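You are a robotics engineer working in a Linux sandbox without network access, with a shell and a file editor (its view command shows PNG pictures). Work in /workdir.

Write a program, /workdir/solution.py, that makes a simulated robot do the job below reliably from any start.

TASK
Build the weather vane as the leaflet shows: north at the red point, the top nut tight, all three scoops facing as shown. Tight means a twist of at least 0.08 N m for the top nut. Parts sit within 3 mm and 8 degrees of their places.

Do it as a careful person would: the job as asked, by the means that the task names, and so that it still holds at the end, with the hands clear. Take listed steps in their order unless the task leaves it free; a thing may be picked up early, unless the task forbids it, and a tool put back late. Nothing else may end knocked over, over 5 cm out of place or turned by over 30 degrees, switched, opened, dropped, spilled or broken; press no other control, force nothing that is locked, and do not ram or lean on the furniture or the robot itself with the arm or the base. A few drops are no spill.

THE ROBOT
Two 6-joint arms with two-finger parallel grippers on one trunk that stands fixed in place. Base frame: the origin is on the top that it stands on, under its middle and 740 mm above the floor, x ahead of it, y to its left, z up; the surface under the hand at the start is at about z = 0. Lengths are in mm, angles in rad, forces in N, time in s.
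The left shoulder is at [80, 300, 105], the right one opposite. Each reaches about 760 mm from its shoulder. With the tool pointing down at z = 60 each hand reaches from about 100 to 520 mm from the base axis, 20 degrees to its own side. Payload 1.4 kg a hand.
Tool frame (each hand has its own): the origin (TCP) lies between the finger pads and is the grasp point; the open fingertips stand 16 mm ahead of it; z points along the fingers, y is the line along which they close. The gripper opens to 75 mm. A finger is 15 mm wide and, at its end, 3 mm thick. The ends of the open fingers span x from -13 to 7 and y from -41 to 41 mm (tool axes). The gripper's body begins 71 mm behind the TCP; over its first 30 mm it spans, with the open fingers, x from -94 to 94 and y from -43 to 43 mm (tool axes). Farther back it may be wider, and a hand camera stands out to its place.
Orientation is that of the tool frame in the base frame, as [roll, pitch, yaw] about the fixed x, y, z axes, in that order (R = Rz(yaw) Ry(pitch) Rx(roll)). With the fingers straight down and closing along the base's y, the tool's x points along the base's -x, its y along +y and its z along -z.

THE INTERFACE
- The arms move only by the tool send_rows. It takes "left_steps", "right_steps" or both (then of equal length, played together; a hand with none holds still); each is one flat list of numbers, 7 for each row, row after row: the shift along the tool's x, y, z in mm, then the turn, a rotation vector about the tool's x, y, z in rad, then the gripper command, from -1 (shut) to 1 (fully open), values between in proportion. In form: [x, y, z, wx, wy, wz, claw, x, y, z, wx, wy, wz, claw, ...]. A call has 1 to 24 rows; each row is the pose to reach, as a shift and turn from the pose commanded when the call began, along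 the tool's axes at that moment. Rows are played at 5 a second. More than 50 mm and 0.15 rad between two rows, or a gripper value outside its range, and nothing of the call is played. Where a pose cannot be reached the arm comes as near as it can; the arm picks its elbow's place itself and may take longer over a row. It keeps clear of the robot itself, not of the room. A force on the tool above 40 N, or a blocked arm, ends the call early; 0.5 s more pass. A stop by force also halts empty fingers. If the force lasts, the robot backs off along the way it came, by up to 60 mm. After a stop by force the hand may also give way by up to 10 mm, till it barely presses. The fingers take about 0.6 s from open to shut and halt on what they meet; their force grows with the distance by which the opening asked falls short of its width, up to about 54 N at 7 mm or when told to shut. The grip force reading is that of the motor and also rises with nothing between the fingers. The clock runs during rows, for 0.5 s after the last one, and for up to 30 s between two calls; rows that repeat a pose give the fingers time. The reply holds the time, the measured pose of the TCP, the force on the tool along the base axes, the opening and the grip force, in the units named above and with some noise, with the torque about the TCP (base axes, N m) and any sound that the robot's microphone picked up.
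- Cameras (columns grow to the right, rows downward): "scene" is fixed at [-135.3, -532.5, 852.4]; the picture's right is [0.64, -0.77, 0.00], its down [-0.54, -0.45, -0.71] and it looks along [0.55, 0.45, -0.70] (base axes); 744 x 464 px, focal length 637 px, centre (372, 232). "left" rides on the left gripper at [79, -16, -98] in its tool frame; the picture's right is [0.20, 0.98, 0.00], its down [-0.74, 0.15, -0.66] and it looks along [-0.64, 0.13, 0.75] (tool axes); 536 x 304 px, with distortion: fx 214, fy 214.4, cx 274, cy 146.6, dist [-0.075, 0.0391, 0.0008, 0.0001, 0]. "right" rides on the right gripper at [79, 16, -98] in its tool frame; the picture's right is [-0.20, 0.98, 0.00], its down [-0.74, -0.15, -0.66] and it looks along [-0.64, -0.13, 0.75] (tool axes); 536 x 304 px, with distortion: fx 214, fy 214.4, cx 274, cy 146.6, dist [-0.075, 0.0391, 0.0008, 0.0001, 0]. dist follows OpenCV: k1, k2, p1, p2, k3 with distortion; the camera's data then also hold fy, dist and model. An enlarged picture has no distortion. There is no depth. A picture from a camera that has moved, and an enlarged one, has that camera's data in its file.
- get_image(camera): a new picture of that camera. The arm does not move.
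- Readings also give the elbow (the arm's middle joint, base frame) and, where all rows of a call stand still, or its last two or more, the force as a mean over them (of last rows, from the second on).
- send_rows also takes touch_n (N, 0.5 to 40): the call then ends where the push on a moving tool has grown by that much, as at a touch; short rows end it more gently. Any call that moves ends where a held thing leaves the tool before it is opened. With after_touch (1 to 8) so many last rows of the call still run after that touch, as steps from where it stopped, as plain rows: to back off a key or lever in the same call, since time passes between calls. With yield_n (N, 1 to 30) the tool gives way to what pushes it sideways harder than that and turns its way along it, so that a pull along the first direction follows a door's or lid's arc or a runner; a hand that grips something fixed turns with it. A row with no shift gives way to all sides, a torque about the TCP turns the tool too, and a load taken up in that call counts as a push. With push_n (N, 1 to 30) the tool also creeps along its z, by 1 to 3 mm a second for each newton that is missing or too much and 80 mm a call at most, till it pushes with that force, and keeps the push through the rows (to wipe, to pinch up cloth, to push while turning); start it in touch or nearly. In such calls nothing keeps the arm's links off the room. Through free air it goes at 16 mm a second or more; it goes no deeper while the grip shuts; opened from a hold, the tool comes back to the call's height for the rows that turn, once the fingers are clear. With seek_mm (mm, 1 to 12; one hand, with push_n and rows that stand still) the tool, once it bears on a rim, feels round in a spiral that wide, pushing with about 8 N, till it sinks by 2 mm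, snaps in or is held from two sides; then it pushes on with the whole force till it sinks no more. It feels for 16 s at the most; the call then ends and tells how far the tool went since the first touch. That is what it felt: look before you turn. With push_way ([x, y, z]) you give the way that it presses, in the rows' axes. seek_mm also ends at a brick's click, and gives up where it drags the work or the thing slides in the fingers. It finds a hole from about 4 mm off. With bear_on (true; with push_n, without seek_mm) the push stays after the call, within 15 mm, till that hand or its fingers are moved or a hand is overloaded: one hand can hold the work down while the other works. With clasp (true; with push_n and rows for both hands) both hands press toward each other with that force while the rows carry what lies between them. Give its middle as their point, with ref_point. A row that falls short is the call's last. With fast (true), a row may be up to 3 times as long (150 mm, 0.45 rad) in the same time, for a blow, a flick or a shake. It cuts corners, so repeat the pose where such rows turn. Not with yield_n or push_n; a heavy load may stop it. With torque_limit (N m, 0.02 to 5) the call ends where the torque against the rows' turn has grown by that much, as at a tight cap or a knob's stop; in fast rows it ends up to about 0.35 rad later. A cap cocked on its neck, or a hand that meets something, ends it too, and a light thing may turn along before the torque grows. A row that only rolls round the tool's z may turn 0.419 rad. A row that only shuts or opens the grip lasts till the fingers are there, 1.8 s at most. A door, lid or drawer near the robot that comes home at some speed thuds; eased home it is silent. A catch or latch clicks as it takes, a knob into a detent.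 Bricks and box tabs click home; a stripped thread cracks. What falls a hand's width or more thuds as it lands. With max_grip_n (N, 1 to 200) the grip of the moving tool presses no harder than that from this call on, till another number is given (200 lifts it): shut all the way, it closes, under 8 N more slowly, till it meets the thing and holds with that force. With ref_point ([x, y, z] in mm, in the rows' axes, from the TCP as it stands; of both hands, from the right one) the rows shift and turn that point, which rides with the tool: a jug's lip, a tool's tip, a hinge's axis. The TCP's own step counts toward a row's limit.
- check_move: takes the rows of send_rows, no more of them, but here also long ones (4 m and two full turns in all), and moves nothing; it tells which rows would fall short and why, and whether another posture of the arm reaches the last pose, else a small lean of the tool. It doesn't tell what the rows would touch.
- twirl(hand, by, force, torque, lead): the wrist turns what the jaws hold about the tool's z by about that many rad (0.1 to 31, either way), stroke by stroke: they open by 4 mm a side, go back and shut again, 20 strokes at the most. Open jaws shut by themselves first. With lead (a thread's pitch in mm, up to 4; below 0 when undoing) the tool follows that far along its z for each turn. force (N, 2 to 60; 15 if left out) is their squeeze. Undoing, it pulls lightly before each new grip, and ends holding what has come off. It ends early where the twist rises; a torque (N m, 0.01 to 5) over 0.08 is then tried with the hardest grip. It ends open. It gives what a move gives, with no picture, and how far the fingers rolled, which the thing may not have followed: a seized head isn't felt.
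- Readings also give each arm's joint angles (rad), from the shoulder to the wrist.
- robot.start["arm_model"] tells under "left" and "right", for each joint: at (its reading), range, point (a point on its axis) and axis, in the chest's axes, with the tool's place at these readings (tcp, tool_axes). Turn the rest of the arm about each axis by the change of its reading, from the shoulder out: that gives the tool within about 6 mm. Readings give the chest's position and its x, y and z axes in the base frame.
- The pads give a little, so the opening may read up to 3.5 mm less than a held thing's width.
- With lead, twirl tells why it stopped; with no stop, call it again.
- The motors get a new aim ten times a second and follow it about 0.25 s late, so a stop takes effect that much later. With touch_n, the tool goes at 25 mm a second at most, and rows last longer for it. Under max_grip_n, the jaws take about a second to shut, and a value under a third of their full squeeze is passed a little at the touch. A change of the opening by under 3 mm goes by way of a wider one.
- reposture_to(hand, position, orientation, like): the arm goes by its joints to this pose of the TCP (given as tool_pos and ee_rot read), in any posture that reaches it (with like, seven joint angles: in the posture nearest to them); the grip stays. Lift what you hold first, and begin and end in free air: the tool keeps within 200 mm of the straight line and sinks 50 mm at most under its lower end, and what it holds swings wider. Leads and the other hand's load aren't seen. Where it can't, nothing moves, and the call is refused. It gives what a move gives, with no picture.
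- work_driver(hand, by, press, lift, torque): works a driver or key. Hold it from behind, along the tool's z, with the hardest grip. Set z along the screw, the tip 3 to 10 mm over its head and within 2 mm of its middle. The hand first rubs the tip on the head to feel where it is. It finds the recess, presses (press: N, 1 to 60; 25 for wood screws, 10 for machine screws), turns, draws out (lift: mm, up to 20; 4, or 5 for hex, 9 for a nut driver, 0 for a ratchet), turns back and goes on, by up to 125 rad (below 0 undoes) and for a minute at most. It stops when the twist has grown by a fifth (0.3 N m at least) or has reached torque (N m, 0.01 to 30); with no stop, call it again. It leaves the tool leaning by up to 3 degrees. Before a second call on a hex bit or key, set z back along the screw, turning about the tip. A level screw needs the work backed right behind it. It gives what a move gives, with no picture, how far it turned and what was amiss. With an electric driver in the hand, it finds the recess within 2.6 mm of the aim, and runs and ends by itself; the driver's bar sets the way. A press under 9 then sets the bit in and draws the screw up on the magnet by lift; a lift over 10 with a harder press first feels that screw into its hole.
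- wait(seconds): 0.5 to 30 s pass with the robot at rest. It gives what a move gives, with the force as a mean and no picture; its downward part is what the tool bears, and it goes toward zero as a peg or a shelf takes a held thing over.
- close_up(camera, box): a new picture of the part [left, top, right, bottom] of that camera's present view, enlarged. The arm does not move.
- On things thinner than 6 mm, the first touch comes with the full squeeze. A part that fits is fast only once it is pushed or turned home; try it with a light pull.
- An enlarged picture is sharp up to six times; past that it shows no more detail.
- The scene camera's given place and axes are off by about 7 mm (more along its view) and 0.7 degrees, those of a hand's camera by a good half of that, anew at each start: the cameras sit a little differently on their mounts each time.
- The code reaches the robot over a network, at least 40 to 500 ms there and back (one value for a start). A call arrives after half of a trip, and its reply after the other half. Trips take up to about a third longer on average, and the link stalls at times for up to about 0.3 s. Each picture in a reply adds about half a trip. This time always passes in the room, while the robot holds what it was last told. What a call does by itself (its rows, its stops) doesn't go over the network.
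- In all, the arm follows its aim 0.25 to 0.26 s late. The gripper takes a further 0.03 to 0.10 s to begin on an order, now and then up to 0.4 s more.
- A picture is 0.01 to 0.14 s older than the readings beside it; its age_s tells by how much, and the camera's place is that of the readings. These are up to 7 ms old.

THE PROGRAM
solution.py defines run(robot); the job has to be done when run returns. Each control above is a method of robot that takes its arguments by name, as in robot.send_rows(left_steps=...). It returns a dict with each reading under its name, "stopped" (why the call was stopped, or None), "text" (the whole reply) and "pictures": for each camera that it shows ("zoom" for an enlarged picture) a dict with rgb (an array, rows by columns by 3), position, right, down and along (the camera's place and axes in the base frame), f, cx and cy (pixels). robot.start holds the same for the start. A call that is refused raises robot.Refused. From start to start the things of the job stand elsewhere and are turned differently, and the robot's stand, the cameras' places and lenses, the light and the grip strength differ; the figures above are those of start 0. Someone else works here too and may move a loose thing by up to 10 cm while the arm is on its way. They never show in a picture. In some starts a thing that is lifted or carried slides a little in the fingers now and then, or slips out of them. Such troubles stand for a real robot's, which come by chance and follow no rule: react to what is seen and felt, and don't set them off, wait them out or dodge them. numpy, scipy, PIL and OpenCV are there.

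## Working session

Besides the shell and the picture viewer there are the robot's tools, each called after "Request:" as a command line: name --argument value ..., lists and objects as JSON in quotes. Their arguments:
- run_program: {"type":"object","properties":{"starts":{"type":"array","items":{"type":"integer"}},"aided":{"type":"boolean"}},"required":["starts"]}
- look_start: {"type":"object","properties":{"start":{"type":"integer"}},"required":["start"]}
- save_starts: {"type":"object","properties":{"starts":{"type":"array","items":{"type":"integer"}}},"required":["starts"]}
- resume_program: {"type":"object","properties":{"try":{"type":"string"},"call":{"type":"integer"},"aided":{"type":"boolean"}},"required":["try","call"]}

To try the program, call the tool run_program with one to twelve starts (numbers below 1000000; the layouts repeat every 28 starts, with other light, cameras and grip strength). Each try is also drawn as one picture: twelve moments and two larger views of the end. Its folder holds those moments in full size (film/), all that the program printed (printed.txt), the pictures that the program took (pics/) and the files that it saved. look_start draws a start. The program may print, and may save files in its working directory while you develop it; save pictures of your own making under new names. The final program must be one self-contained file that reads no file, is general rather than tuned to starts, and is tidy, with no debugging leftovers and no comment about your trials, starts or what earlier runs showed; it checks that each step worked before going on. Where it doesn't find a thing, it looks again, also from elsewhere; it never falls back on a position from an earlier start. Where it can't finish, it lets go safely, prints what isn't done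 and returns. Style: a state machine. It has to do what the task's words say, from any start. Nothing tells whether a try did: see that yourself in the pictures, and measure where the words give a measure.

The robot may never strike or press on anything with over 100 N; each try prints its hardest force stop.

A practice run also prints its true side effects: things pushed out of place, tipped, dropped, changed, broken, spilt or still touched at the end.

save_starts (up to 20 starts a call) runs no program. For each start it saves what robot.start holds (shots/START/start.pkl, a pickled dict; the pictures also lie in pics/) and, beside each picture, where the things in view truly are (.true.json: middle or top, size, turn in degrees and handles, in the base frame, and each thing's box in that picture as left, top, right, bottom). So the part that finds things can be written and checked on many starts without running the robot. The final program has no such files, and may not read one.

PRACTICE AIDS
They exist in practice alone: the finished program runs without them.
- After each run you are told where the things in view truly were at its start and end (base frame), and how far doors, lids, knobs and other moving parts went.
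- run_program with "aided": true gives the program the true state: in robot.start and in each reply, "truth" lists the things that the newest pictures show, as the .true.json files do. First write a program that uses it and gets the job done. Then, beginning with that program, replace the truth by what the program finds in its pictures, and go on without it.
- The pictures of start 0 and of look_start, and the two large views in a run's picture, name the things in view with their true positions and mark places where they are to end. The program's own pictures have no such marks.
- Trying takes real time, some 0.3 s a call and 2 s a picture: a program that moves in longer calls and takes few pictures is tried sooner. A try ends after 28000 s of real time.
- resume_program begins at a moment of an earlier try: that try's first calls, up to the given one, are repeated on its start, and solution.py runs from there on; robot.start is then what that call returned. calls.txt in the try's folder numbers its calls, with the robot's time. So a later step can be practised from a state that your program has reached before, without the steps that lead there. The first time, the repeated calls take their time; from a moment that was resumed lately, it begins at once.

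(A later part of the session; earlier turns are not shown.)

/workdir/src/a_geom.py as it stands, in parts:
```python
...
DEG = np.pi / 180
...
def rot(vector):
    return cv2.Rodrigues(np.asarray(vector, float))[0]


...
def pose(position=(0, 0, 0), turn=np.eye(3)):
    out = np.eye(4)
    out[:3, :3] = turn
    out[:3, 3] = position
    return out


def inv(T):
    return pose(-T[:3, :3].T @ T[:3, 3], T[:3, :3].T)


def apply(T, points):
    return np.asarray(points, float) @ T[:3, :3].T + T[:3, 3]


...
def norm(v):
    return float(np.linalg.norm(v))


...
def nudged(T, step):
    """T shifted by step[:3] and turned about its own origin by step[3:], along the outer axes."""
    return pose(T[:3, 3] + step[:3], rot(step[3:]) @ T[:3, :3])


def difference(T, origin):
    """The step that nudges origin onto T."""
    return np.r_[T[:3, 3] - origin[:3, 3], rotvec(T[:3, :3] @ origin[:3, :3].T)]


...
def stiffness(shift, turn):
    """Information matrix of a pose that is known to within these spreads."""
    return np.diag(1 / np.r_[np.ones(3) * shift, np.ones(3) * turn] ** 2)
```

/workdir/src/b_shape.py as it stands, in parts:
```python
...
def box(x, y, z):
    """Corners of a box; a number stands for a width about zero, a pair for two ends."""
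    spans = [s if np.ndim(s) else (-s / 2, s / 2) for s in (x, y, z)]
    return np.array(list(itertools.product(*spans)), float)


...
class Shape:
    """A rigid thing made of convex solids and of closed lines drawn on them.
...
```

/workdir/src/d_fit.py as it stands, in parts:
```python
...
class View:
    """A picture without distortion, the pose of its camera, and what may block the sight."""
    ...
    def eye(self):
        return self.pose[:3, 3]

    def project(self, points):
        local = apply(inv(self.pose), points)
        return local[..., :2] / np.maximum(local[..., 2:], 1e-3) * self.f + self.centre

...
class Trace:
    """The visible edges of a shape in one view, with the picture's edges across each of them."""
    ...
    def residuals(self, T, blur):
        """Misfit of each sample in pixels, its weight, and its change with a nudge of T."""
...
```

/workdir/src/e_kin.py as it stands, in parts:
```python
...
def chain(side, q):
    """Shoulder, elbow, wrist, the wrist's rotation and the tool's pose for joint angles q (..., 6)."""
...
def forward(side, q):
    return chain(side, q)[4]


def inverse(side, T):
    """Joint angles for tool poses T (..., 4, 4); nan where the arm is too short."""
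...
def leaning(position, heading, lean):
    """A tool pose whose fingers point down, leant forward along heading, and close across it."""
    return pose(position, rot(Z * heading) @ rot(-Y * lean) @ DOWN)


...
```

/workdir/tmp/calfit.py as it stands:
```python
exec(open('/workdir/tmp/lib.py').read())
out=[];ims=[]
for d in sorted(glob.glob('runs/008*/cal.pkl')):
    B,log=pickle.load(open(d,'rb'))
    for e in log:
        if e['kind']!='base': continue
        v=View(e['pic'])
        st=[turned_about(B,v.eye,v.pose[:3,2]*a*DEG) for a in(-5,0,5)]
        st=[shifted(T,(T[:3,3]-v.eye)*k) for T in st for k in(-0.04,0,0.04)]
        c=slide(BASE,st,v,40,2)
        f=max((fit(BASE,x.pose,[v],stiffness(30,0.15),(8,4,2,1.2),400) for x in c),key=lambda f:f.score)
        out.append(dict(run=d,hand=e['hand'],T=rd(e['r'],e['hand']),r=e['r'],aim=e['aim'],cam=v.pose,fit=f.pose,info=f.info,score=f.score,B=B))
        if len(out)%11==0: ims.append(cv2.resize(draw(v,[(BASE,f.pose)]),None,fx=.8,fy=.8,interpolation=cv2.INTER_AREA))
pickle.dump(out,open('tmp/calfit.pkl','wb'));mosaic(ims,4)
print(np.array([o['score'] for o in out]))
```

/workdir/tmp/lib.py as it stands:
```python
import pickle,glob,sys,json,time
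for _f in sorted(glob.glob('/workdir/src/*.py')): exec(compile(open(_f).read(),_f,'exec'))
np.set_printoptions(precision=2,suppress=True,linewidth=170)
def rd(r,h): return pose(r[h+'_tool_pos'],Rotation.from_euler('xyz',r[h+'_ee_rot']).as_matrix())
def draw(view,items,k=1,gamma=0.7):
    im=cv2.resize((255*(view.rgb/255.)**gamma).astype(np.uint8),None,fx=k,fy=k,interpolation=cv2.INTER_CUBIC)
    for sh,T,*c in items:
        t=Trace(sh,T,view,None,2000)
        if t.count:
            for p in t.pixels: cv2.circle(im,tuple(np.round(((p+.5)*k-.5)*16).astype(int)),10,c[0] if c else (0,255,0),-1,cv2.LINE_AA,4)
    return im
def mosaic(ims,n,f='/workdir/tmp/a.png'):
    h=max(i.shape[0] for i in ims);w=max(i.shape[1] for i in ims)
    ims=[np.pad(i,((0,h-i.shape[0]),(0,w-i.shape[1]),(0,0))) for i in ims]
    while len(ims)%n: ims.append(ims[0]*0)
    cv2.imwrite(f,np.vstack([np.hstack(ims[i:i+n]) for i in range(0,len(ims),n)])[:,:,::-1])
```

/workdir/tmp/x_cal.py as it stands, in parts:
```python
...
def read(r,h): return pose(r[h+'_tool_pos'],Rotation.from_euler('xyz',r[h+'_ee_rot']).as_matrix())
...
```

View /workdir/tmp/a.png

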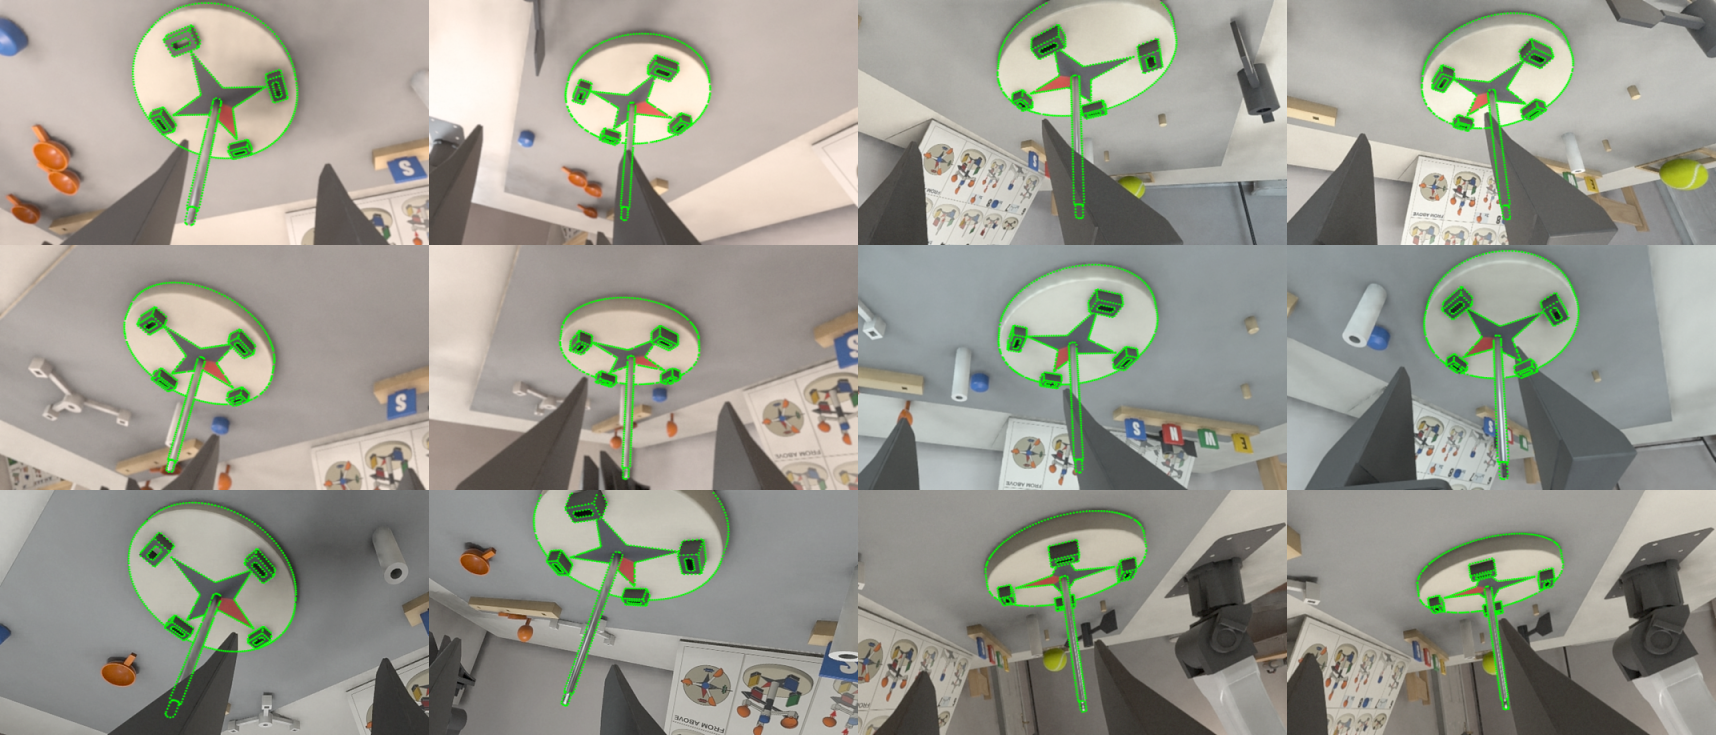

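```bash
cd /workdir; cat > tmp/calan.py <<'E'
exec(open('/workdir/tmp/lib.py').read())
O=pickle.load(open('tmp/calfit.pkl','rb'))
G={}
for o in O: G.setdefault((o['run'][5:16],o['hand']),[]).append(o)
def grav(sd,q):
    sh,el,wr,cuff,tool=chain(sd,q); e=np.array([np.cos(q[0]),np.sin(q[0]),0]); n=np.cross(Z,e)
    com=[(1.3,(sh+el)/2),(1.0,(el+wr)/2),(0.45,wr-74*cuff[:,2]*0.8+cuff[:,0]*30),(0.4,apply(tool,[-44,0,-166])),(0.7,apply(tool,[-35,0,-90]))]
    def t(i,p,ax): return sum(np.cross(c-p,-Z*m*9.81)@ax for m,c in com[i:])/1000
    w6=apply(tool,[-44,0,-166.3])
    return np.array([0,t(0,sh,n),t(1,el,n),t(2,wr,n),t(3,w6,cuff[:,0]),t(4,w6,-tool[:3,2])])
def model(sd,o,x,prev,use):
    q=inverse(sd,o['T']); M=inv(o['T'])@o['cam']
    dq=x[:6]*DEG
    if 'g' in use: dq=dq+x[12:18]*DEG*grav(sd,q)
    if 'b' in use: dq=dq+x[18:24]*DEG*np.sign(q-prev)
    if 's' in use: dq=dq+x[24:30]*DEG*q
    if 't' in use: dq=dq+x[30:36]*DEG*np.tanh(grav(sd,q)/0.1)
    T=forward(sd,q+dq)
    if 'r' in use: T=nudged(T,np.r_[x[36:39]+np.cross(x[39:42]*DEG,T[:3,3]-[60,300*sd,60]),x[39:42]*DEG])
    return T@pose(x[6:9],rot(x[9:12]*DEG))@M,T
def solve(key,use,show=False):
    L=G[key];sd=1 if key[1]=='left' else -1
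    prevs=[inverse(sd,leaning([330,300*sd,200],0,0.6))]+[inverse(sd,o['T']) for o in L[:-1]]
    def err(x): return [difference(model(sd,o,x,p,use)[0]@inv(o['cam'])@o['fit'],o['B']) for o,p in zip(L,prevs)]
    def res(x):
        r=[np.linalg.cholesky(np.linalg.inv(np.linalg.inv(o['info'])+np.diag([.3]*3+[.002]*3)**2)).T@e for o,e in zip(L,err(x))]
        return np.r_[np.ravel(r),x/np.r_[[4]*6,[4]*3,[.5]*3,[2]*24,[3]*3,[.5]*3]]
    s=least_squares(res,np.zeros(42),loss='soft_l1');x=s.x;e=np.array(err(x))
    print(key,use,'cost %.0f'%s.cost,'rms',np.sqrt((e**2).mean(0))*[1,1,1,57,57,57])
    if show:
        print('    off',x[:6],'mount',x[6:12])
        for c,i in(('g',12),('b',18),('s',24),('t',30),('r',36)):
            if c in use: print('    ',c,x[i:i+6])
        d=np.array([difference(model(sd,o,x,p,use)[1],o['T']) for o,p in zip(L,prevs)]);print('    tcp err mean',d.mean(0)*[1,1,1,57,57,57],'sd',d.std(0)*[1,1,1,57,57,57])
    return x,e
if __name__=='__main__':
  for k in G:
    print('mount sd',np.array([difference(inv(o['T'])@o['cam'],inv(G[k][0]['T'])@G[k][0]['cam']) for o in G[k]]).std(0)*[1,1,1,57,57,57],'track',np.abs([difference(o['T'],o['aim']) for o in G[k]]).mean(0)*[1,1,1,57,57,57])
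    solve(k,'');solve(k,'g',True)
E
python3 tmp/calan.py
```

```text
mount sd [0.81 0.33 0.47 0.05 0.07 0.04] track [0.86 0.84 0.66 0.19 0.2  0.3 ]
('008_start0/', 'left')  cost 60 rms [0.75 0.94 0.75 0.35 0.2  0.28]
('008_start0/', 'left') g cost 50 rms [0.7  0.91 0.58 0.24 0.24 0.28]
    off [ 0.33 -0.41 -0.7  -0.34 -0.37 -0.42] mount [ 4.42  0.59  0.37 -0.25  0.39 -0.  ]
     g [-0.    0.05  0.17  0.16 -0.   -0.14]
    tcp err mean [ 0.74  0.67 -0.38 -0.23 -0.07 -0.15] sd [0.42 0.42 0.46 0.17 0.23 0.05]
mount sd [0.26 0.28 0.12 0.05 0.05 0.04] track [0.81 0.89 0.65 0.2  0.26 0.28]
('008_start0/', 'right')  cost 119 rms [1.08 1.2  2.02 0.39 0.26 0.47]
('008_start0/', 'right') g cost 73 rms [0.98 0.84 1.03 0.31 0.26 0.54]
    off [ 0.87 -1.75  1.07 -2.83  0.17  3.11] mount [-1.75  4.08  0.49  0.76  0.01 -0.07]
     g [-0.    0.15  0.01  0.51  0.97 -0.3 ]
    tcp err mean [ 1.77  5.71  1.19  0.88 -2.65  3.52] sd [1.99 2.   2.04 0.65 0.86 0.3 ]
mount sd [0.53 0.3  0.34 0.06 0.07 0.06] track [41.58 32.76 14.75  3.36  2.67  9.79]
('008_start29', 'left')  cost 142 rms [1.67 2.87 1.43 0.28 0.41 0.26]
('008_start29', 'left') g cost 100 rms [1.29 2.19 1.24 0.27 0.38 0.25]
    off [-0.44  1.55 -2.65  1.76  2.94  1.28] mount [ 3.52  0.03 -3.33  0.06 -0.02 -0.02]
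     g [ 0.   -0.06  0.36 -0.02 -1.49 -0.34]
    tcp err mean [ 0.33  5.55 -5.26  2.9   0.82  1.73] sd [2.55 0.81 1.59 0.46 1.36 0.52]
mount sd [0.16 0.19 0.15 0.07 0.06 0.04] track [1.16 0.98 0.7  0.19 0.22 0.25]
('008_start29', 'right')  cost 151 rms [1.62 2.32 1.64 0.24 0.27 0.22]
('008_start29', 'right') g cost 123 rms [1.31 2.33 0.73 0.33 0.27 0.21]
    off [-0.06  1.77 -1.79  1.72 -0.67  2.13] mount [-4.22  2.06  3.81  0.02 -0.33 -0.05]
     g [-0.   -0.1   0.14  0.25  0.54  0.4 ]
    tcp err mean [ 0.14 -4.27 -2.46 -2.24  0.69  1.57] sd [0.69 0.92 1.12 0.9  0.42 0.29]
mount sd [0.47 0.89 0.4  0.05 0.05 0.03] track [1.   1.02 2.02 1.65 0.55 1.  ]
('008_start7/', 'left')  cost 87 rms [0.73 0.72 1.06 0.42 0.28 0.32]
('008_start7/', 'left') g cost 62 rms [0.66 0.52 0.48 0.37 0.35 0.32]
    off [-0.43 -0.67 -0.7  -0.67  0.41 -2.84] mount [ 2.83  1.62 -0.21 -0.45 -0.02  0.02]
     g [ 0.    0.14  0.21  0.06 -0.05  2.22]
    tcp err mean [ 1.7   0.56 -0.75  0.77 -1.37 -2.67] sd [1.03 0.98 0.75 0.51 0.69 0.41]
mount sd [0.25 0.19 0.17 0.05 0.05 0.02] track [1.14 1.14 1.34 0.28 0.19 0.22]
('008_start7/', 'right')  cost 91 rms [1.   1.4  0.89 0.28 0.44 0.26]
('008_start7/', 'right') g cost 82 rms [1.08 1.36 0.79 0.25 0.48 0.26]
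    off [-0.03  0.53  1.13  0.3   0.26  3.07] mount [-4.73  1.29 -0.01  0.23  0.21 -0.05]
     g [-0.    0.03 -0.23  0.81 -0.25 -0.27]
    tcp err mean [ 0.36 -1.51 -4.29 -1.04 -0.55  2.51] sd [0.36 1.53 1.01 0.91 0.41 0.31]
```

```bash
cd /workdir; cat runs/008*/printed.txt; python3 - <<'E'
__name__='x';exec(open('tmp/calan.py').read())
for k in (('008_start29','left'),('008_start7/','left')):
    for i,o in enumerate(G[k]):
        d=difference(o['T'],o['aim'])
        if norm(d[:3])>4 or i==0: print(k,i,d,inverse(1,o['aim']),inverse(1,o['T']),o['r']['stopped'],[l for l in o['r']['text'].split('\n') if 'short' in l or 'clear' in l][:1])
        if i>9 and '29' in k[0]: break
for k in G:
    Ms=[inv(o['T'])@o['cam'] for o in G[k]]
    M=nudged(Ms[0],np.median([difference(m,Ms[0]) for m in Ms],0))
    for o in G[k]: o['T']=o['cam']@inv(M)
for k in G:
    for u in('','g','gb','gs','gt','gr'): solve(k,u,u=='gb' and k[1]=='right')
E
```

```text
time 330.64144563674927
time 343.3466787338257
time 367.33041048049927
('008_start29', 'left') 0 [28.24 15.59 26.42  0.07  0.03  0.15] [-0.57 -1.3   2.61  0.92 -0.26  0.09] [-0.45 -1.11  2.46  0.95 -0.21  0.07] None ["left hand out of reach, approached as far as the arm can: row 8 (row 8: the arm would meet the robot's body; short by 19.0 mm and 0.07 rad)"]
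('008_start29', 'left') 1 [36.22 49.63 15.26  0.07  0.03  0.15] [-0.31  0.2   1.69  0.93 -0.68 -0.92] [-0.19  0.28  1.5   1.08 -0.62 -0.92] None []
('008_start29', 'left') 2 [48.37 24.06 14.28  0.08  0.04  0.14] [-1.2  -0.36  2.23  0.55  0.4   0.23] [-1.01 -0.27  2.07  0.68  0.37  0.19] None []
('008_start29', 'left') 3 [50.5  20.07 13.65  0.07  0.03  0.14] [-1.09 -0.04  1.6   1.3   0.28  1.1 ] [-0.92  0.09  1.4   1.43  0.29  1.06] None []
('008_start29', 'left') 4 [51.05 25.13 13.41  0.07  0.04  0.15] [-1.17 -0.15  2.03  0.74  0.37  0.54] [-0.99 -0.06  1.87  0.87  0.36  0.51] None []
('008_start29', 'left') 5 [67.54 15.64  7.81  0.06  0.02  0.15] [-1.15  0.28  1.13  1.33 -0.07  0.22] [-0.98  0.47  0.82  1.52 -0.07  0.2 ] None []
('008_start29', 'left') 6 [41.2  34.16 17.28  0.07  0.03  0.14] [-0.46 -0.15  1.98  0.84 -0.55 -0.42] [-0.34 -0.04  1.78  0.99 -0.5  -0.43] None []
('008_start29', 'left') 7 [36.07 43.1  16.65  0.07  0.03  0.14] [-0.42  0.01  1.85  0.8  -0.41 -0.37] [-0.3   0.1   1.66  0.95 -0.35 -0.39] None []
('008_start29', 'left') 8 [44.82 40.66 11.03  0.06  0.02  0.18] [-0.56  0.25  1.3   1.39 -0.41 -1.13] [-0.43  0.39  1.05  1.53 -0.36 -1.09] None ['left hand out of reach, approached as far as the arm can: row 8 (row 8: joint 4 at its end (1 is at the shoulder); short by 3.0 mm and 0.035 rad)']
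('008_start29', 'left') 9 [49.2  51.27  8.34  0.07  0.03  0.18] [-0.61  0.41  1.27  1.22 -0.43 -1.29] [-0.47  0.53  1.05  1.37 -0.38 -1.26] None []
('008_start29', 'left') 10 [35.66 10.3  18.5   0.06  0.03  0.16] [-0.7  -0.47  1.74  1.33 -0.17 -0.17] [-0.59 -0.32  1.55  1.42 -0.11 -0.14] None []
('008_start7/', 'left') 0 [ 1.84  0.3   2.68  0.01 -0.   -0.  ] [ 0.47 -0.14  2.03  1.35 -0.74 -1.55] [ 0.46 -0.15  2.02  1.35 -0.73 -1.54] None []
('008_start7/', 'left') 12 [ 1.88 -0.65  7.01  0.05  0.02 -0.04] [-1.19 -0.99  2.35  1.2   0.25  0.07] [-1.14 -0.92  2.29  1.23  0.2  -0.  ] None ["left hand out of reach, approached as far as the arm can: row 7 (row 7: the arm would meet the robot's body; short by 7.0 mm and 0.07 rad)"]
('008_start7/', 'left') 13 [ 0.18 -4.3   3.33  0.06  0.01 -0.04] [-0.65 -0.16  1.82  1.38  0.17  1.17] [-0.69 -0.11  1.76  1.43  0.21  1.17] None []
('008_start7/', 'left') 20 [ 4.   -1.67  6.53  0.06  0.01 -0.03] [-0.02 -0.55  2.23  1.07 -0.31 -0.52] [-0.08 -0.51  2.17  1.1  -0.24 -0.52] None []
('008_start7/', 'left') 21 [ 2.02 -0.04  6.66  0.06  0.01 -0.03] [-0.19 -1.05  2.39  1.09 -0.57 -0.17] [-0.27 -0.98  2.32  1.11 -0.5  -0.17] None []
('008_start0/', 'left')  cost 60 rms [0.76 0.94 0.75 0.35 0.21 0.28]
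('008_start0/', 'left') g cost 50 rms [0.71 0.91 0.58 0.24 0.24 0.28]
('008_start0/', 'left') gb cost 31 rms [0.53 0.65 0.46 0.27 0.28 0.25]
('008_start0/', 'left') gs cost 46 rms [0.65 0.85 0.6  0.23 0.22 0.25]
('008_start0/', 'left') gt cost 50 rms [0.72 0.86 0.56 0.24 0.25 0.28]
('008_start0/', 'left') gr cost 33 rms [0.68 0.83 0.35 0.15 0.13 0.13]
('008_start0/', 'right')  cost 119 rms [1.08 1.2  2.02 0.39 0.27 0.47]
('008_start0/', 'right') g cost 72 rms [0.97 0.84 1.04 0.31 0.26 0.53]
('008_start0/', 'right') gb cost 65 rms [0.76 0.96 1.01 0.29 0.25 0.6 ]
    off [ 0.9  -1.87  0.98 -2.88  0.13  3.11] mount [-1.64  3.8   0.74  0.71  0.07 -0.07]
     g [ 0.    0.16  0.03  0.5   0.74 -0.06]
     b [-0.05 -0.06 -0.01  0.01 -0.09 -0.16]
    tcp err mean [ 1.69  5.8   1.38  0.9  -2.74  3.56] sd [1.88 1.95 1.96 0.64 0.85 0.33]
('008_start0/', 'right') gs cost 63 rms [0.83 0.84 0.71 0.33 0.27 0.57]
('008_start0/', 'right') gt cost 62 rms [0.93 0.83 0.6  0.31 0.29 0.56]
('008_start0/', 'right') gr cost 45 rms [0.61 0.58 0.92 0.16 0.15 0.13]
('008_start29', 'left')  cost 141 rms [1.67 2.86 1.41 0.28 0.41 0.26]
('008_start29', 'left') g cost 100 rms [1.28 2.19 1.25 0.27 0.37 0.25]
('008_start29', 'left') gb cost 84 rms [1.2  2.13 1.18 0.34 0.38 0.25]
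('008_start29', 'left') gs cost 62 rms [1.11 1.3  0.72 0.32 0.32 0.4 ]
('008_start29', 'left') gt cost 81 rms [1.2  2.13 0.99 0.28 0.29 0.23]
('008_start29', 'left') gr cost 38 rms [0.5  0.61 0.68 0.14 0.24 0.18]
('008_start29', 'right')  cost 152 rms [1.63 2.33 1.64 0.24 0.27 0.22]
('008_start29', 'right') g cost 123 rms [1.31 2.34 0.73 0.34 0.27 0.21]
('008_start29', 'right') gb cost 69 rms [0.81 1.51 0.52 0.37 0.27 0.19]
    off [-0.1   1.86 -1.81  1.67 -0.59  2.12] mount [-3.46  2.06  3.92 -0.07 -0.22 -0.05]
     g [ 0.   -0.11  0.15 -0.03  0.05  0.32]
     b [-0.26 -0.04 -0.01  0.02 -0.1  -0.13]
    tcp err mean [ 0.82 -3.66 -2.36 -2.09  0.59  1.55] sd [1.31 1.38 1.1  0.92 0.41 0.34]
('008_start29', 'right') gs cost 76 rms [1.24 1.36 0.68 0.37 0.3  0.38]
('008_start29', 'right') gt cost 121 rms [1.35 2.31 0.69 0.32 0.27 0.21]
('008_start29', 'right') gr cost 44 rms [0.61 0.58 0.3  0.21 0.32 0.15]
('008_start7/', 'left')  cost 88 rms [0.74 0.73 1.06 0.42 0.28 0.32]
('008_start7/', 'left') g cost 63 rms [0.67 0.53 0.47 0.37 0.35 0.32]
('008_start7/', 'left') gb cost 58 rms [0.62 0.5  0.49 0.35 0.32 0.3 ]
('008_start7/', 'left') gs cost 53 rms [0.63 0.51 0.5  0.35 0.27 0.29]
('008_start7/', 'left') gt cost 53 rms [0.63 0.45 0.45 0.38 0.33 0.27]
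('008_start7/', 'left') gr cost 28 rms [0.45 0.46 0.36 0.13 0.14 0.13]
('008_start7/', 'right')  cost 91 rms [0.99 1.4  0.9  0.28 0.44 0.27]
('008_start7/', 'right') g cost 82 rms [1.07 1.37 0.8  0.25 0.48 0.26]
('008_start7/', 'right') gb cost 63 rms [0.58 1.16 0.68 0.25 0.54 0.18]
    off [-0.05  1.    0.37  0.58  0.36  3.1 ] mount [-3.65  1.4  -0.6   0.21  0.26 -0.05]
     g [ 0.    0.01 -0.16  0.39 -0.33 -0.28]
     b [-0.12  0.02  0.03 -0.    0.   -0.01]
    tcp err mean [ 1.17 -0.19 -4.36 -0.96 -0.5   2.55] sd [0.73 1.53 1.1  0.91 0.44 0.29]
('008_start7/', 'right') gs cost 67 rms [0.66 0.89 0.67 0.29 0.4  0.25]
('008_start7/', 'right') gt cost 81 rms [1.04 1.29 0.8  0.25 0.45 0.28]
('008_start7/', 'right') gr cost 35 rms [0.81 0.77 0.37 0.14 0.1  0.15]
```

```bash
cd /workdir; python3 - <<'E'
__name__='x';exec(open('tmp/calan.py').read())
for k in G:
    solve(k,'gbr',True)
E
python3 - <<'E'
exec(open('/workdir/tmp/lib.py').read())
ims=[]
for d in sorted(glob.glob('runs/008*/cal.pkl'))[:2]:
    B,log=pickle.load(open(d,'rb'))
    for e in log:
        if e['kind']!='finger': continue
        v=View(e['pic']);T=rd(e['r'],e['hand']);w=e['r'][e['hand']+'_grip_width']
        im=draw(v,[],1,0.6)
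        for s in(1,-1):
            for p in([7,s*w/2,16],[-5,s*w/2,16],[7,s*w/2,0],[7,s*w/2,-20],[7,s*w/2,-40]): cv2.circle(im,tuple(v.project(apply(T,p)).astype(int)),2,(255,0,0),-1)
        ims.append(cv2.putText(im,str(w),(5,15),0,.5,(255,0,0)))
mosaic(ims,3)
E
```

```text
('008_start0/', 'left') gbr cost 13 rms [0.46 0.68 0.32 0.13 0.14 0.11]
    off [ 0.13  0.03 -0.26 -0.39 -0.49 -0.25] mount [ 3.55  0.8   0.25 -0.03  0.37 -0.01]
     g [-0.    0.03  0.1   0.06  0.6  -0.05]
     b [-0.12  0.    0.01 -0.02 -0.02  0.05]
     r [ 1.2   2.29 -0.49  0.08 -0.64  0.01]
    tcp err mean [ 0.11  1.51 -0.86 -0.03 -0.37 -0.24] sd [0.74 0.68 0.94 0.16 0.19 0.14]
('008_start0/', 'right') gbr cost 27 rms [0.35 0.5  0.62 0.14 0.08 0.1 ]
    off [-0.12 -0.38 -1.07 -2.66 -0.04  3.4 ] mount [-1.97  1.63  0.88  0.09  0.04 -0.06]
     g [ 0.    0.07  0.25  0.04  0.16 -0.18]
     b [-0.11 -0.12 -0.07  0.01 -0.1  -0.08]
     r [-9.32  2.61 -0.58 -0.2  -0.42 -0.  ]
    tcp err mean [-1.27  7.46  1.61  0.43 -3.26  2.72] sd [1.89 1.6  2.27 0.75 0.81 0.38]
('008_start29', 'left') gbr cost 28 rms [0.39 0.56 0.68 0.13 0.2  0.14]
    off [-0.61  0.42 -0.66  2.07  2.47  1.55] mount [ 3.62 -1.83 -2.8   0.1  -0.1  -0.  ]
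     g [0.   0.05 0.15 0.24 1.   0.11]
     b [-0.11 -0.01  0.01  0.01 -0.03 -0.03]
     r [ 8.64 -1.98 -1.77 -0.02 -1.01  0.01]
    tcp err mean [ 1.81  5.39 -5.35  3.1   0.64  1.68] sd [2.54 1.71 2.07 0.59 1.24 0.44]
('008_start29', 'right') gbr cost 18 rms [0.32 0.27 0.13 0.13 0.2  0.08]
    off [ 0.05  0.13  0.58  1.37 -0.24  1.9 ] mount [-3.36  3.7   2.24 -0.16  0.08 -0.06]
     g [0.   0.04 0.   0.2  0.73 0.5 ]
     b [-0.17 -0.01  0.01  0.02 -0.03  0.01]
     r [ 8.66  2.06 -1.64 -0.12 -0.95 -0.01]
    tcp err mean [ 2.57 -3.15 -4.03 -2.09  0.2   1.59] sd [1.37 2.47 1.53 0.77 0.33 0.27]
('008_start7/', 'left') gbr cost 22 rms [0.38 0.41 0.37 0.13 0.12 0.07]
    off [ 0.08  0.   -2.   -0.6   0.39 -2.89] mount [2.13 3.15 2.76 0.03 0.32 0.01]
     g [0.   0.14 0.37 0.2  0.9  0.43]
     b [-0.11 -0.01 -0.   -0.01 -0.02 -0.03]
     r [-3.34 -1.04 -0.6  -0.07 -0.98 -0.  ]
    tcp err mean [-1.27  0.49  1.25  0.98 -2.06 -2.19] sd [1.21 1.31 0.69 0.54 0.71 0.44]
('008_start7/', 'right') gbr cost 15 rms [0.43 0.86 0.29 0.11 0.1  0.06]
    off [-0.06  0.27 -0.74  0.76  0.82  2.88] mount [-4.18  0.8   0.64 -0.09  0.24 -0.05]
     g [0.   0.05 0.15 0.08 1.07 0.11]
     b [-0.13 -0.01  0.    0.   -0.01 -0.03]
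     r [ 2.84  0.95 -1.74 -0.14 -1.15 -0.02]
    tcp err mean [-0.09 -0.57 -3.76 -1.09 -1.23  2.47] sd [0.7  1.61 1.75 0.81 0.52 0.28]
```

View /workdir/tmp/a.png

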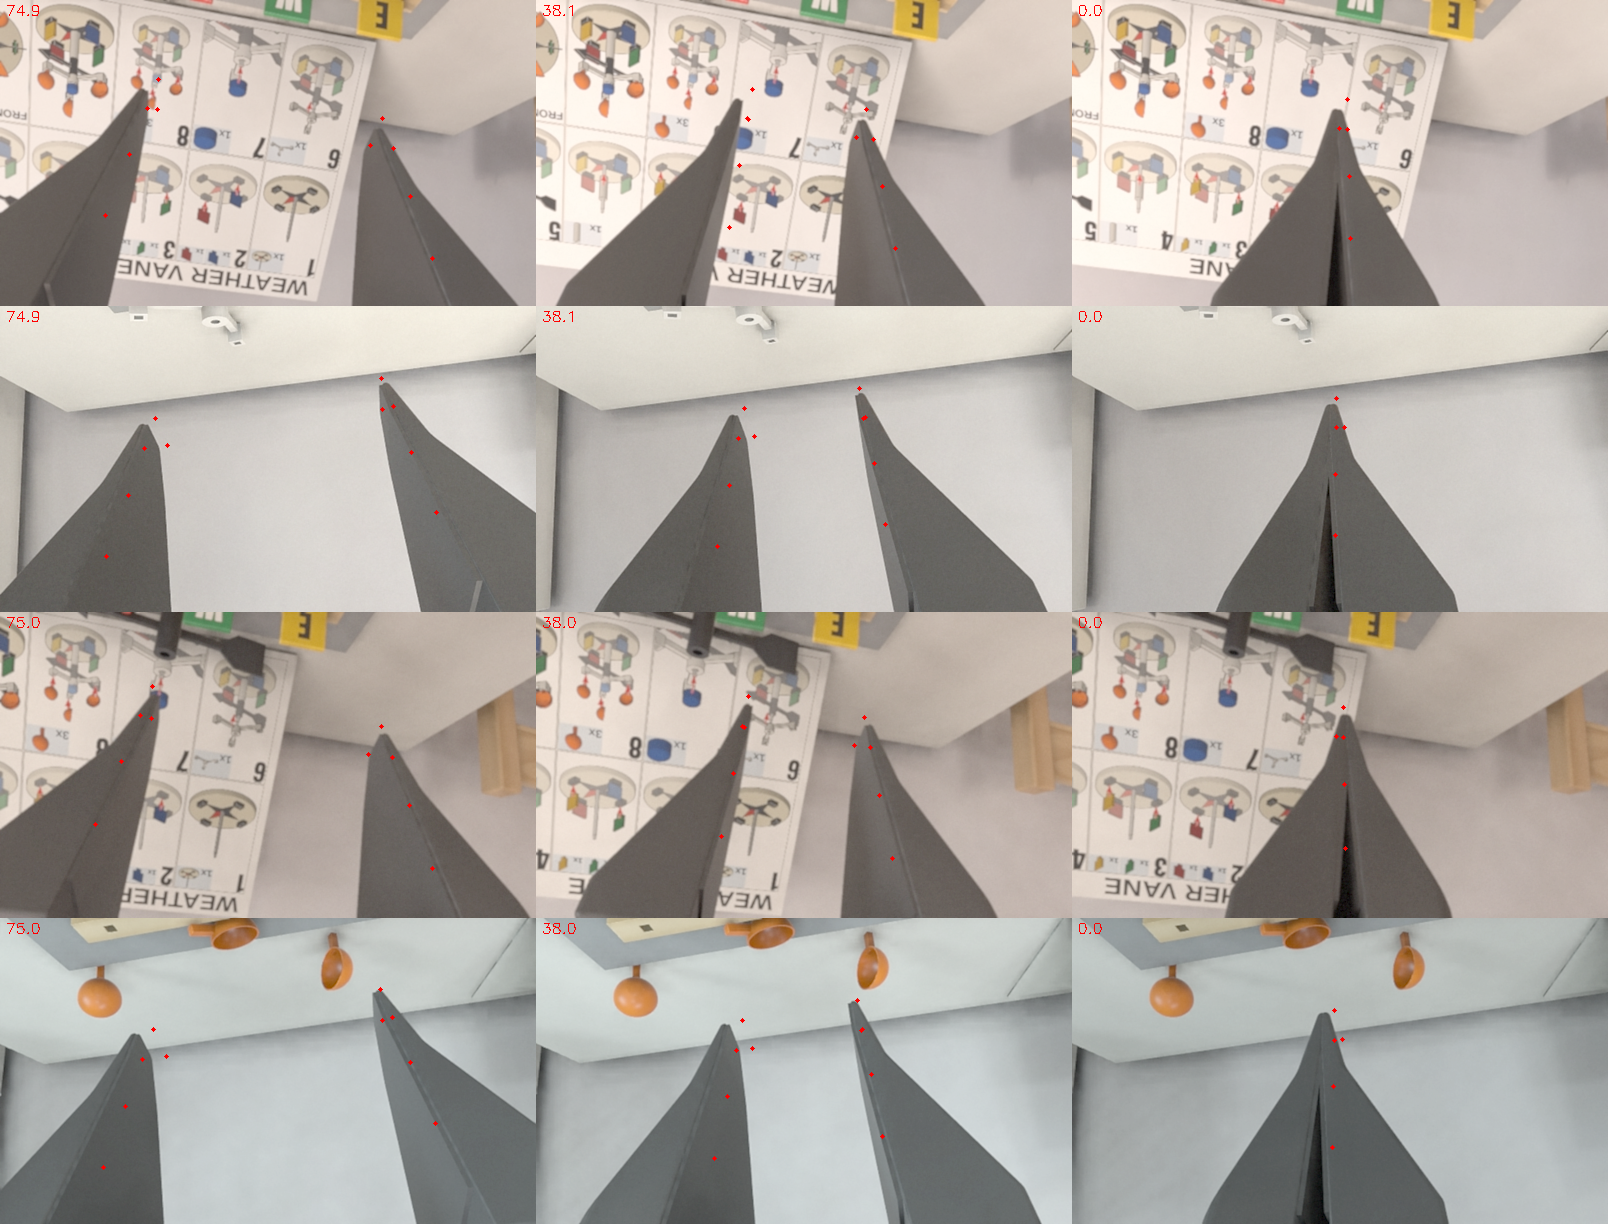

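```bash
cd /workdir
cat > tmp/fing.py <<'E'
__name__='x';exec(open('/workdir/tmp/calan.py').read())
def m_f(p,w):
    def sec(z,i,s): return box((p['b%d'%i],p['f%d'%i]),sorted((s*(w/2+p['i%d'%i]),s*(w/2+p['o%d'%i]))),(z,z))
    S=[]
    for s in(1,-1): S+=[(np.vstack([sec(16,0,s),sec(p['z1'],1,s)]),'dark'),(np.vstack([sec(p['z1'],1,s),sec(p['z2'],2,s)]),'dark'),(np.vstack([sec(p['z2'],2,s),sec(-50,3,s)]),'dark')]
    sh=Shape(S,crease=180*DEG); sh.sharp[:]=0; return sh
P=dict(z1=3,z2=-20,f0=5,b0=-4,i0=0,o0=2,f1=5,b1=-11,i1=0,o1=6,f2=5,b2=-26,i2=0.3,o2=15,f3=5,b3=-60,i3=1.5,o3=26)
obs=[]
for d in sorted(glob.glob('runs/008*/cal.pkl')):
    B,log=pickle.load(open(d,'rb'))
    for h in('left','right'):
        x,_=solve((d[5:16],h),'gbr');E=[e for e in log if e['kind']=='finger' and e['hand']==h]
        vs=[]
        for e in E:
            v=View(e['pic']);v.pose=pose(x[6:9],rot(x[9:12]*DEG))@inv(rd(e['r'],h))@v.pose;vs.append((v,round(e['r'][h+'_grip_width'])))
        obs.append([vs,np.eye(4)])
pr=stiffness(1.2,0.004)
def cost(P,step,upd=False,reach=3):
    shs={w:m_f(P,w) for w in(75,38,37,0)};tot=0
    for o in obs:
        T=o[1];trs=[Trace(shs[w],T,v,reach,200) for v,w in o[0]];b=max(0.7,step*2.)
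        for k in range(2):
            H=pr.copy();g=-pr@difference(T,np.eye(4))
            for tr in trs:
                r,w,J=tr.residuals(T,b);w=w/b**2/5;H+=(J.T*w)@J;g+=J.T@(w*r)
            T=nudged(T,np.linalg.solve(H,g))
        d=difference(T,np.eye(4))
        tot+=np.mean([tr.residuals(T,b)[1].sum()/tr.weight.sum() for tr in trs])-0.002*d@pr@d
        if upd:o[1]=T
    return tot/len(obs)
for k in range(3): cost(P,3,True,6)
for step in(2,1,.5,.25):
    for k in P:
        if k in('i0','i1'):continue
        best=cost(P,step,True)
        for sg in(1,-1):
            moved=False
            for _ in range(8):
                Q=dict(P);Q[k]+=sg*step*(2 if k[0] in 'zb' and k!='b0' else 1)
                if k[0]=='o' and Q[k]<1: break
                c=cost(Q,step)
                if c>best+2e-4:best,P,moved=c,Q,True
                else:break
            if moved:break
    print(step,best,P)
for o in obs: print(difference(o[1],np.eye(4))*[1,1,1,57,57,57])
mosaic([draw(v,[(m_f(P,w),o[1])],1) for o in obs[1:3] for v,w in o[0]],3)
E
time timeout 500 python3 tmp/fing.py | grep -v gbr
```

```text
2 0.6420420923252091 {'z1': 7, 'z2': -24, 'f0': 7, 'b0': -2, 'i0': 0, 'o0': 2, 'f1': 3, 'b1': -15, 'i1': 0, 'o1': 4, 'f2': 5, 'b2': -34, 'i2': 0.3, 'o2': 13, 'f3': 3, 'b3': -60, 'i3': -0.5, 'o3': 24}
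1 0.5287219728310023 {'z1': 5, 'z2': -26, 'f0': 5, 'b0': -5, 'i0': 0, 'o0': 2, 'f1': 3, 'b1': -19, 'i1': 0, 'o1': 3, 'f2': 5, 'b2': -38, 'i2': 0.3, 'o2': 12, 'f3': 3, 'b3': -60, 'i3': -0.5, 'o3': 24}
0.5 0.3853862553859481 {'z1': 3.0, 'z2': -26, 'f0': 5, 'b0': -5, 'i0': 0, 'o0': 2, 'f1': 2.0, 'b1': -19, 'i1': 0, 'o1': 3.5, 'f2': 5, 'b2': -38, 'i2': 0.3, 'o2': 11.5, 'f3': 3, 'b3': -58.0, 'i3': -0.5, 'o3': 24}
0.25 0.3288764105347696 {'z1': 3.0, 'z2': -26, 'f0': 4.5, 'b0': -6.25, 'i0': 0, 'o0': 2, 'f1': 2.0, 'b1': -19, 'i1': 0, 'o1': 3.5, 'f2': 5, 'b2': -38, 'i2': 0.3, 'o2': 11.5, 'f3': 3, 'b3': -58.0, 'i3': -0.5, 'o3': 23.75}
[ 4.6  -1.77 -1.86  0.04  0.01  0.18]
[ 2.54 -0.25 -2.32 -0.   -0.03 -0.23]
[ 2.93 -0.24  0.12  0.15 -0.01  0.07]
[ 2.63  0.36 -1.17  0.07 -0.04 -0.22]
[ 2.54 -1.66  1.52  0.09 -0.05 -0.01]
[ 2.26 -0.06 -1.6   0.04 -0.1  -0.17]
real	1m42.360s
user	1m51.337s
sys	0m0.335s
```

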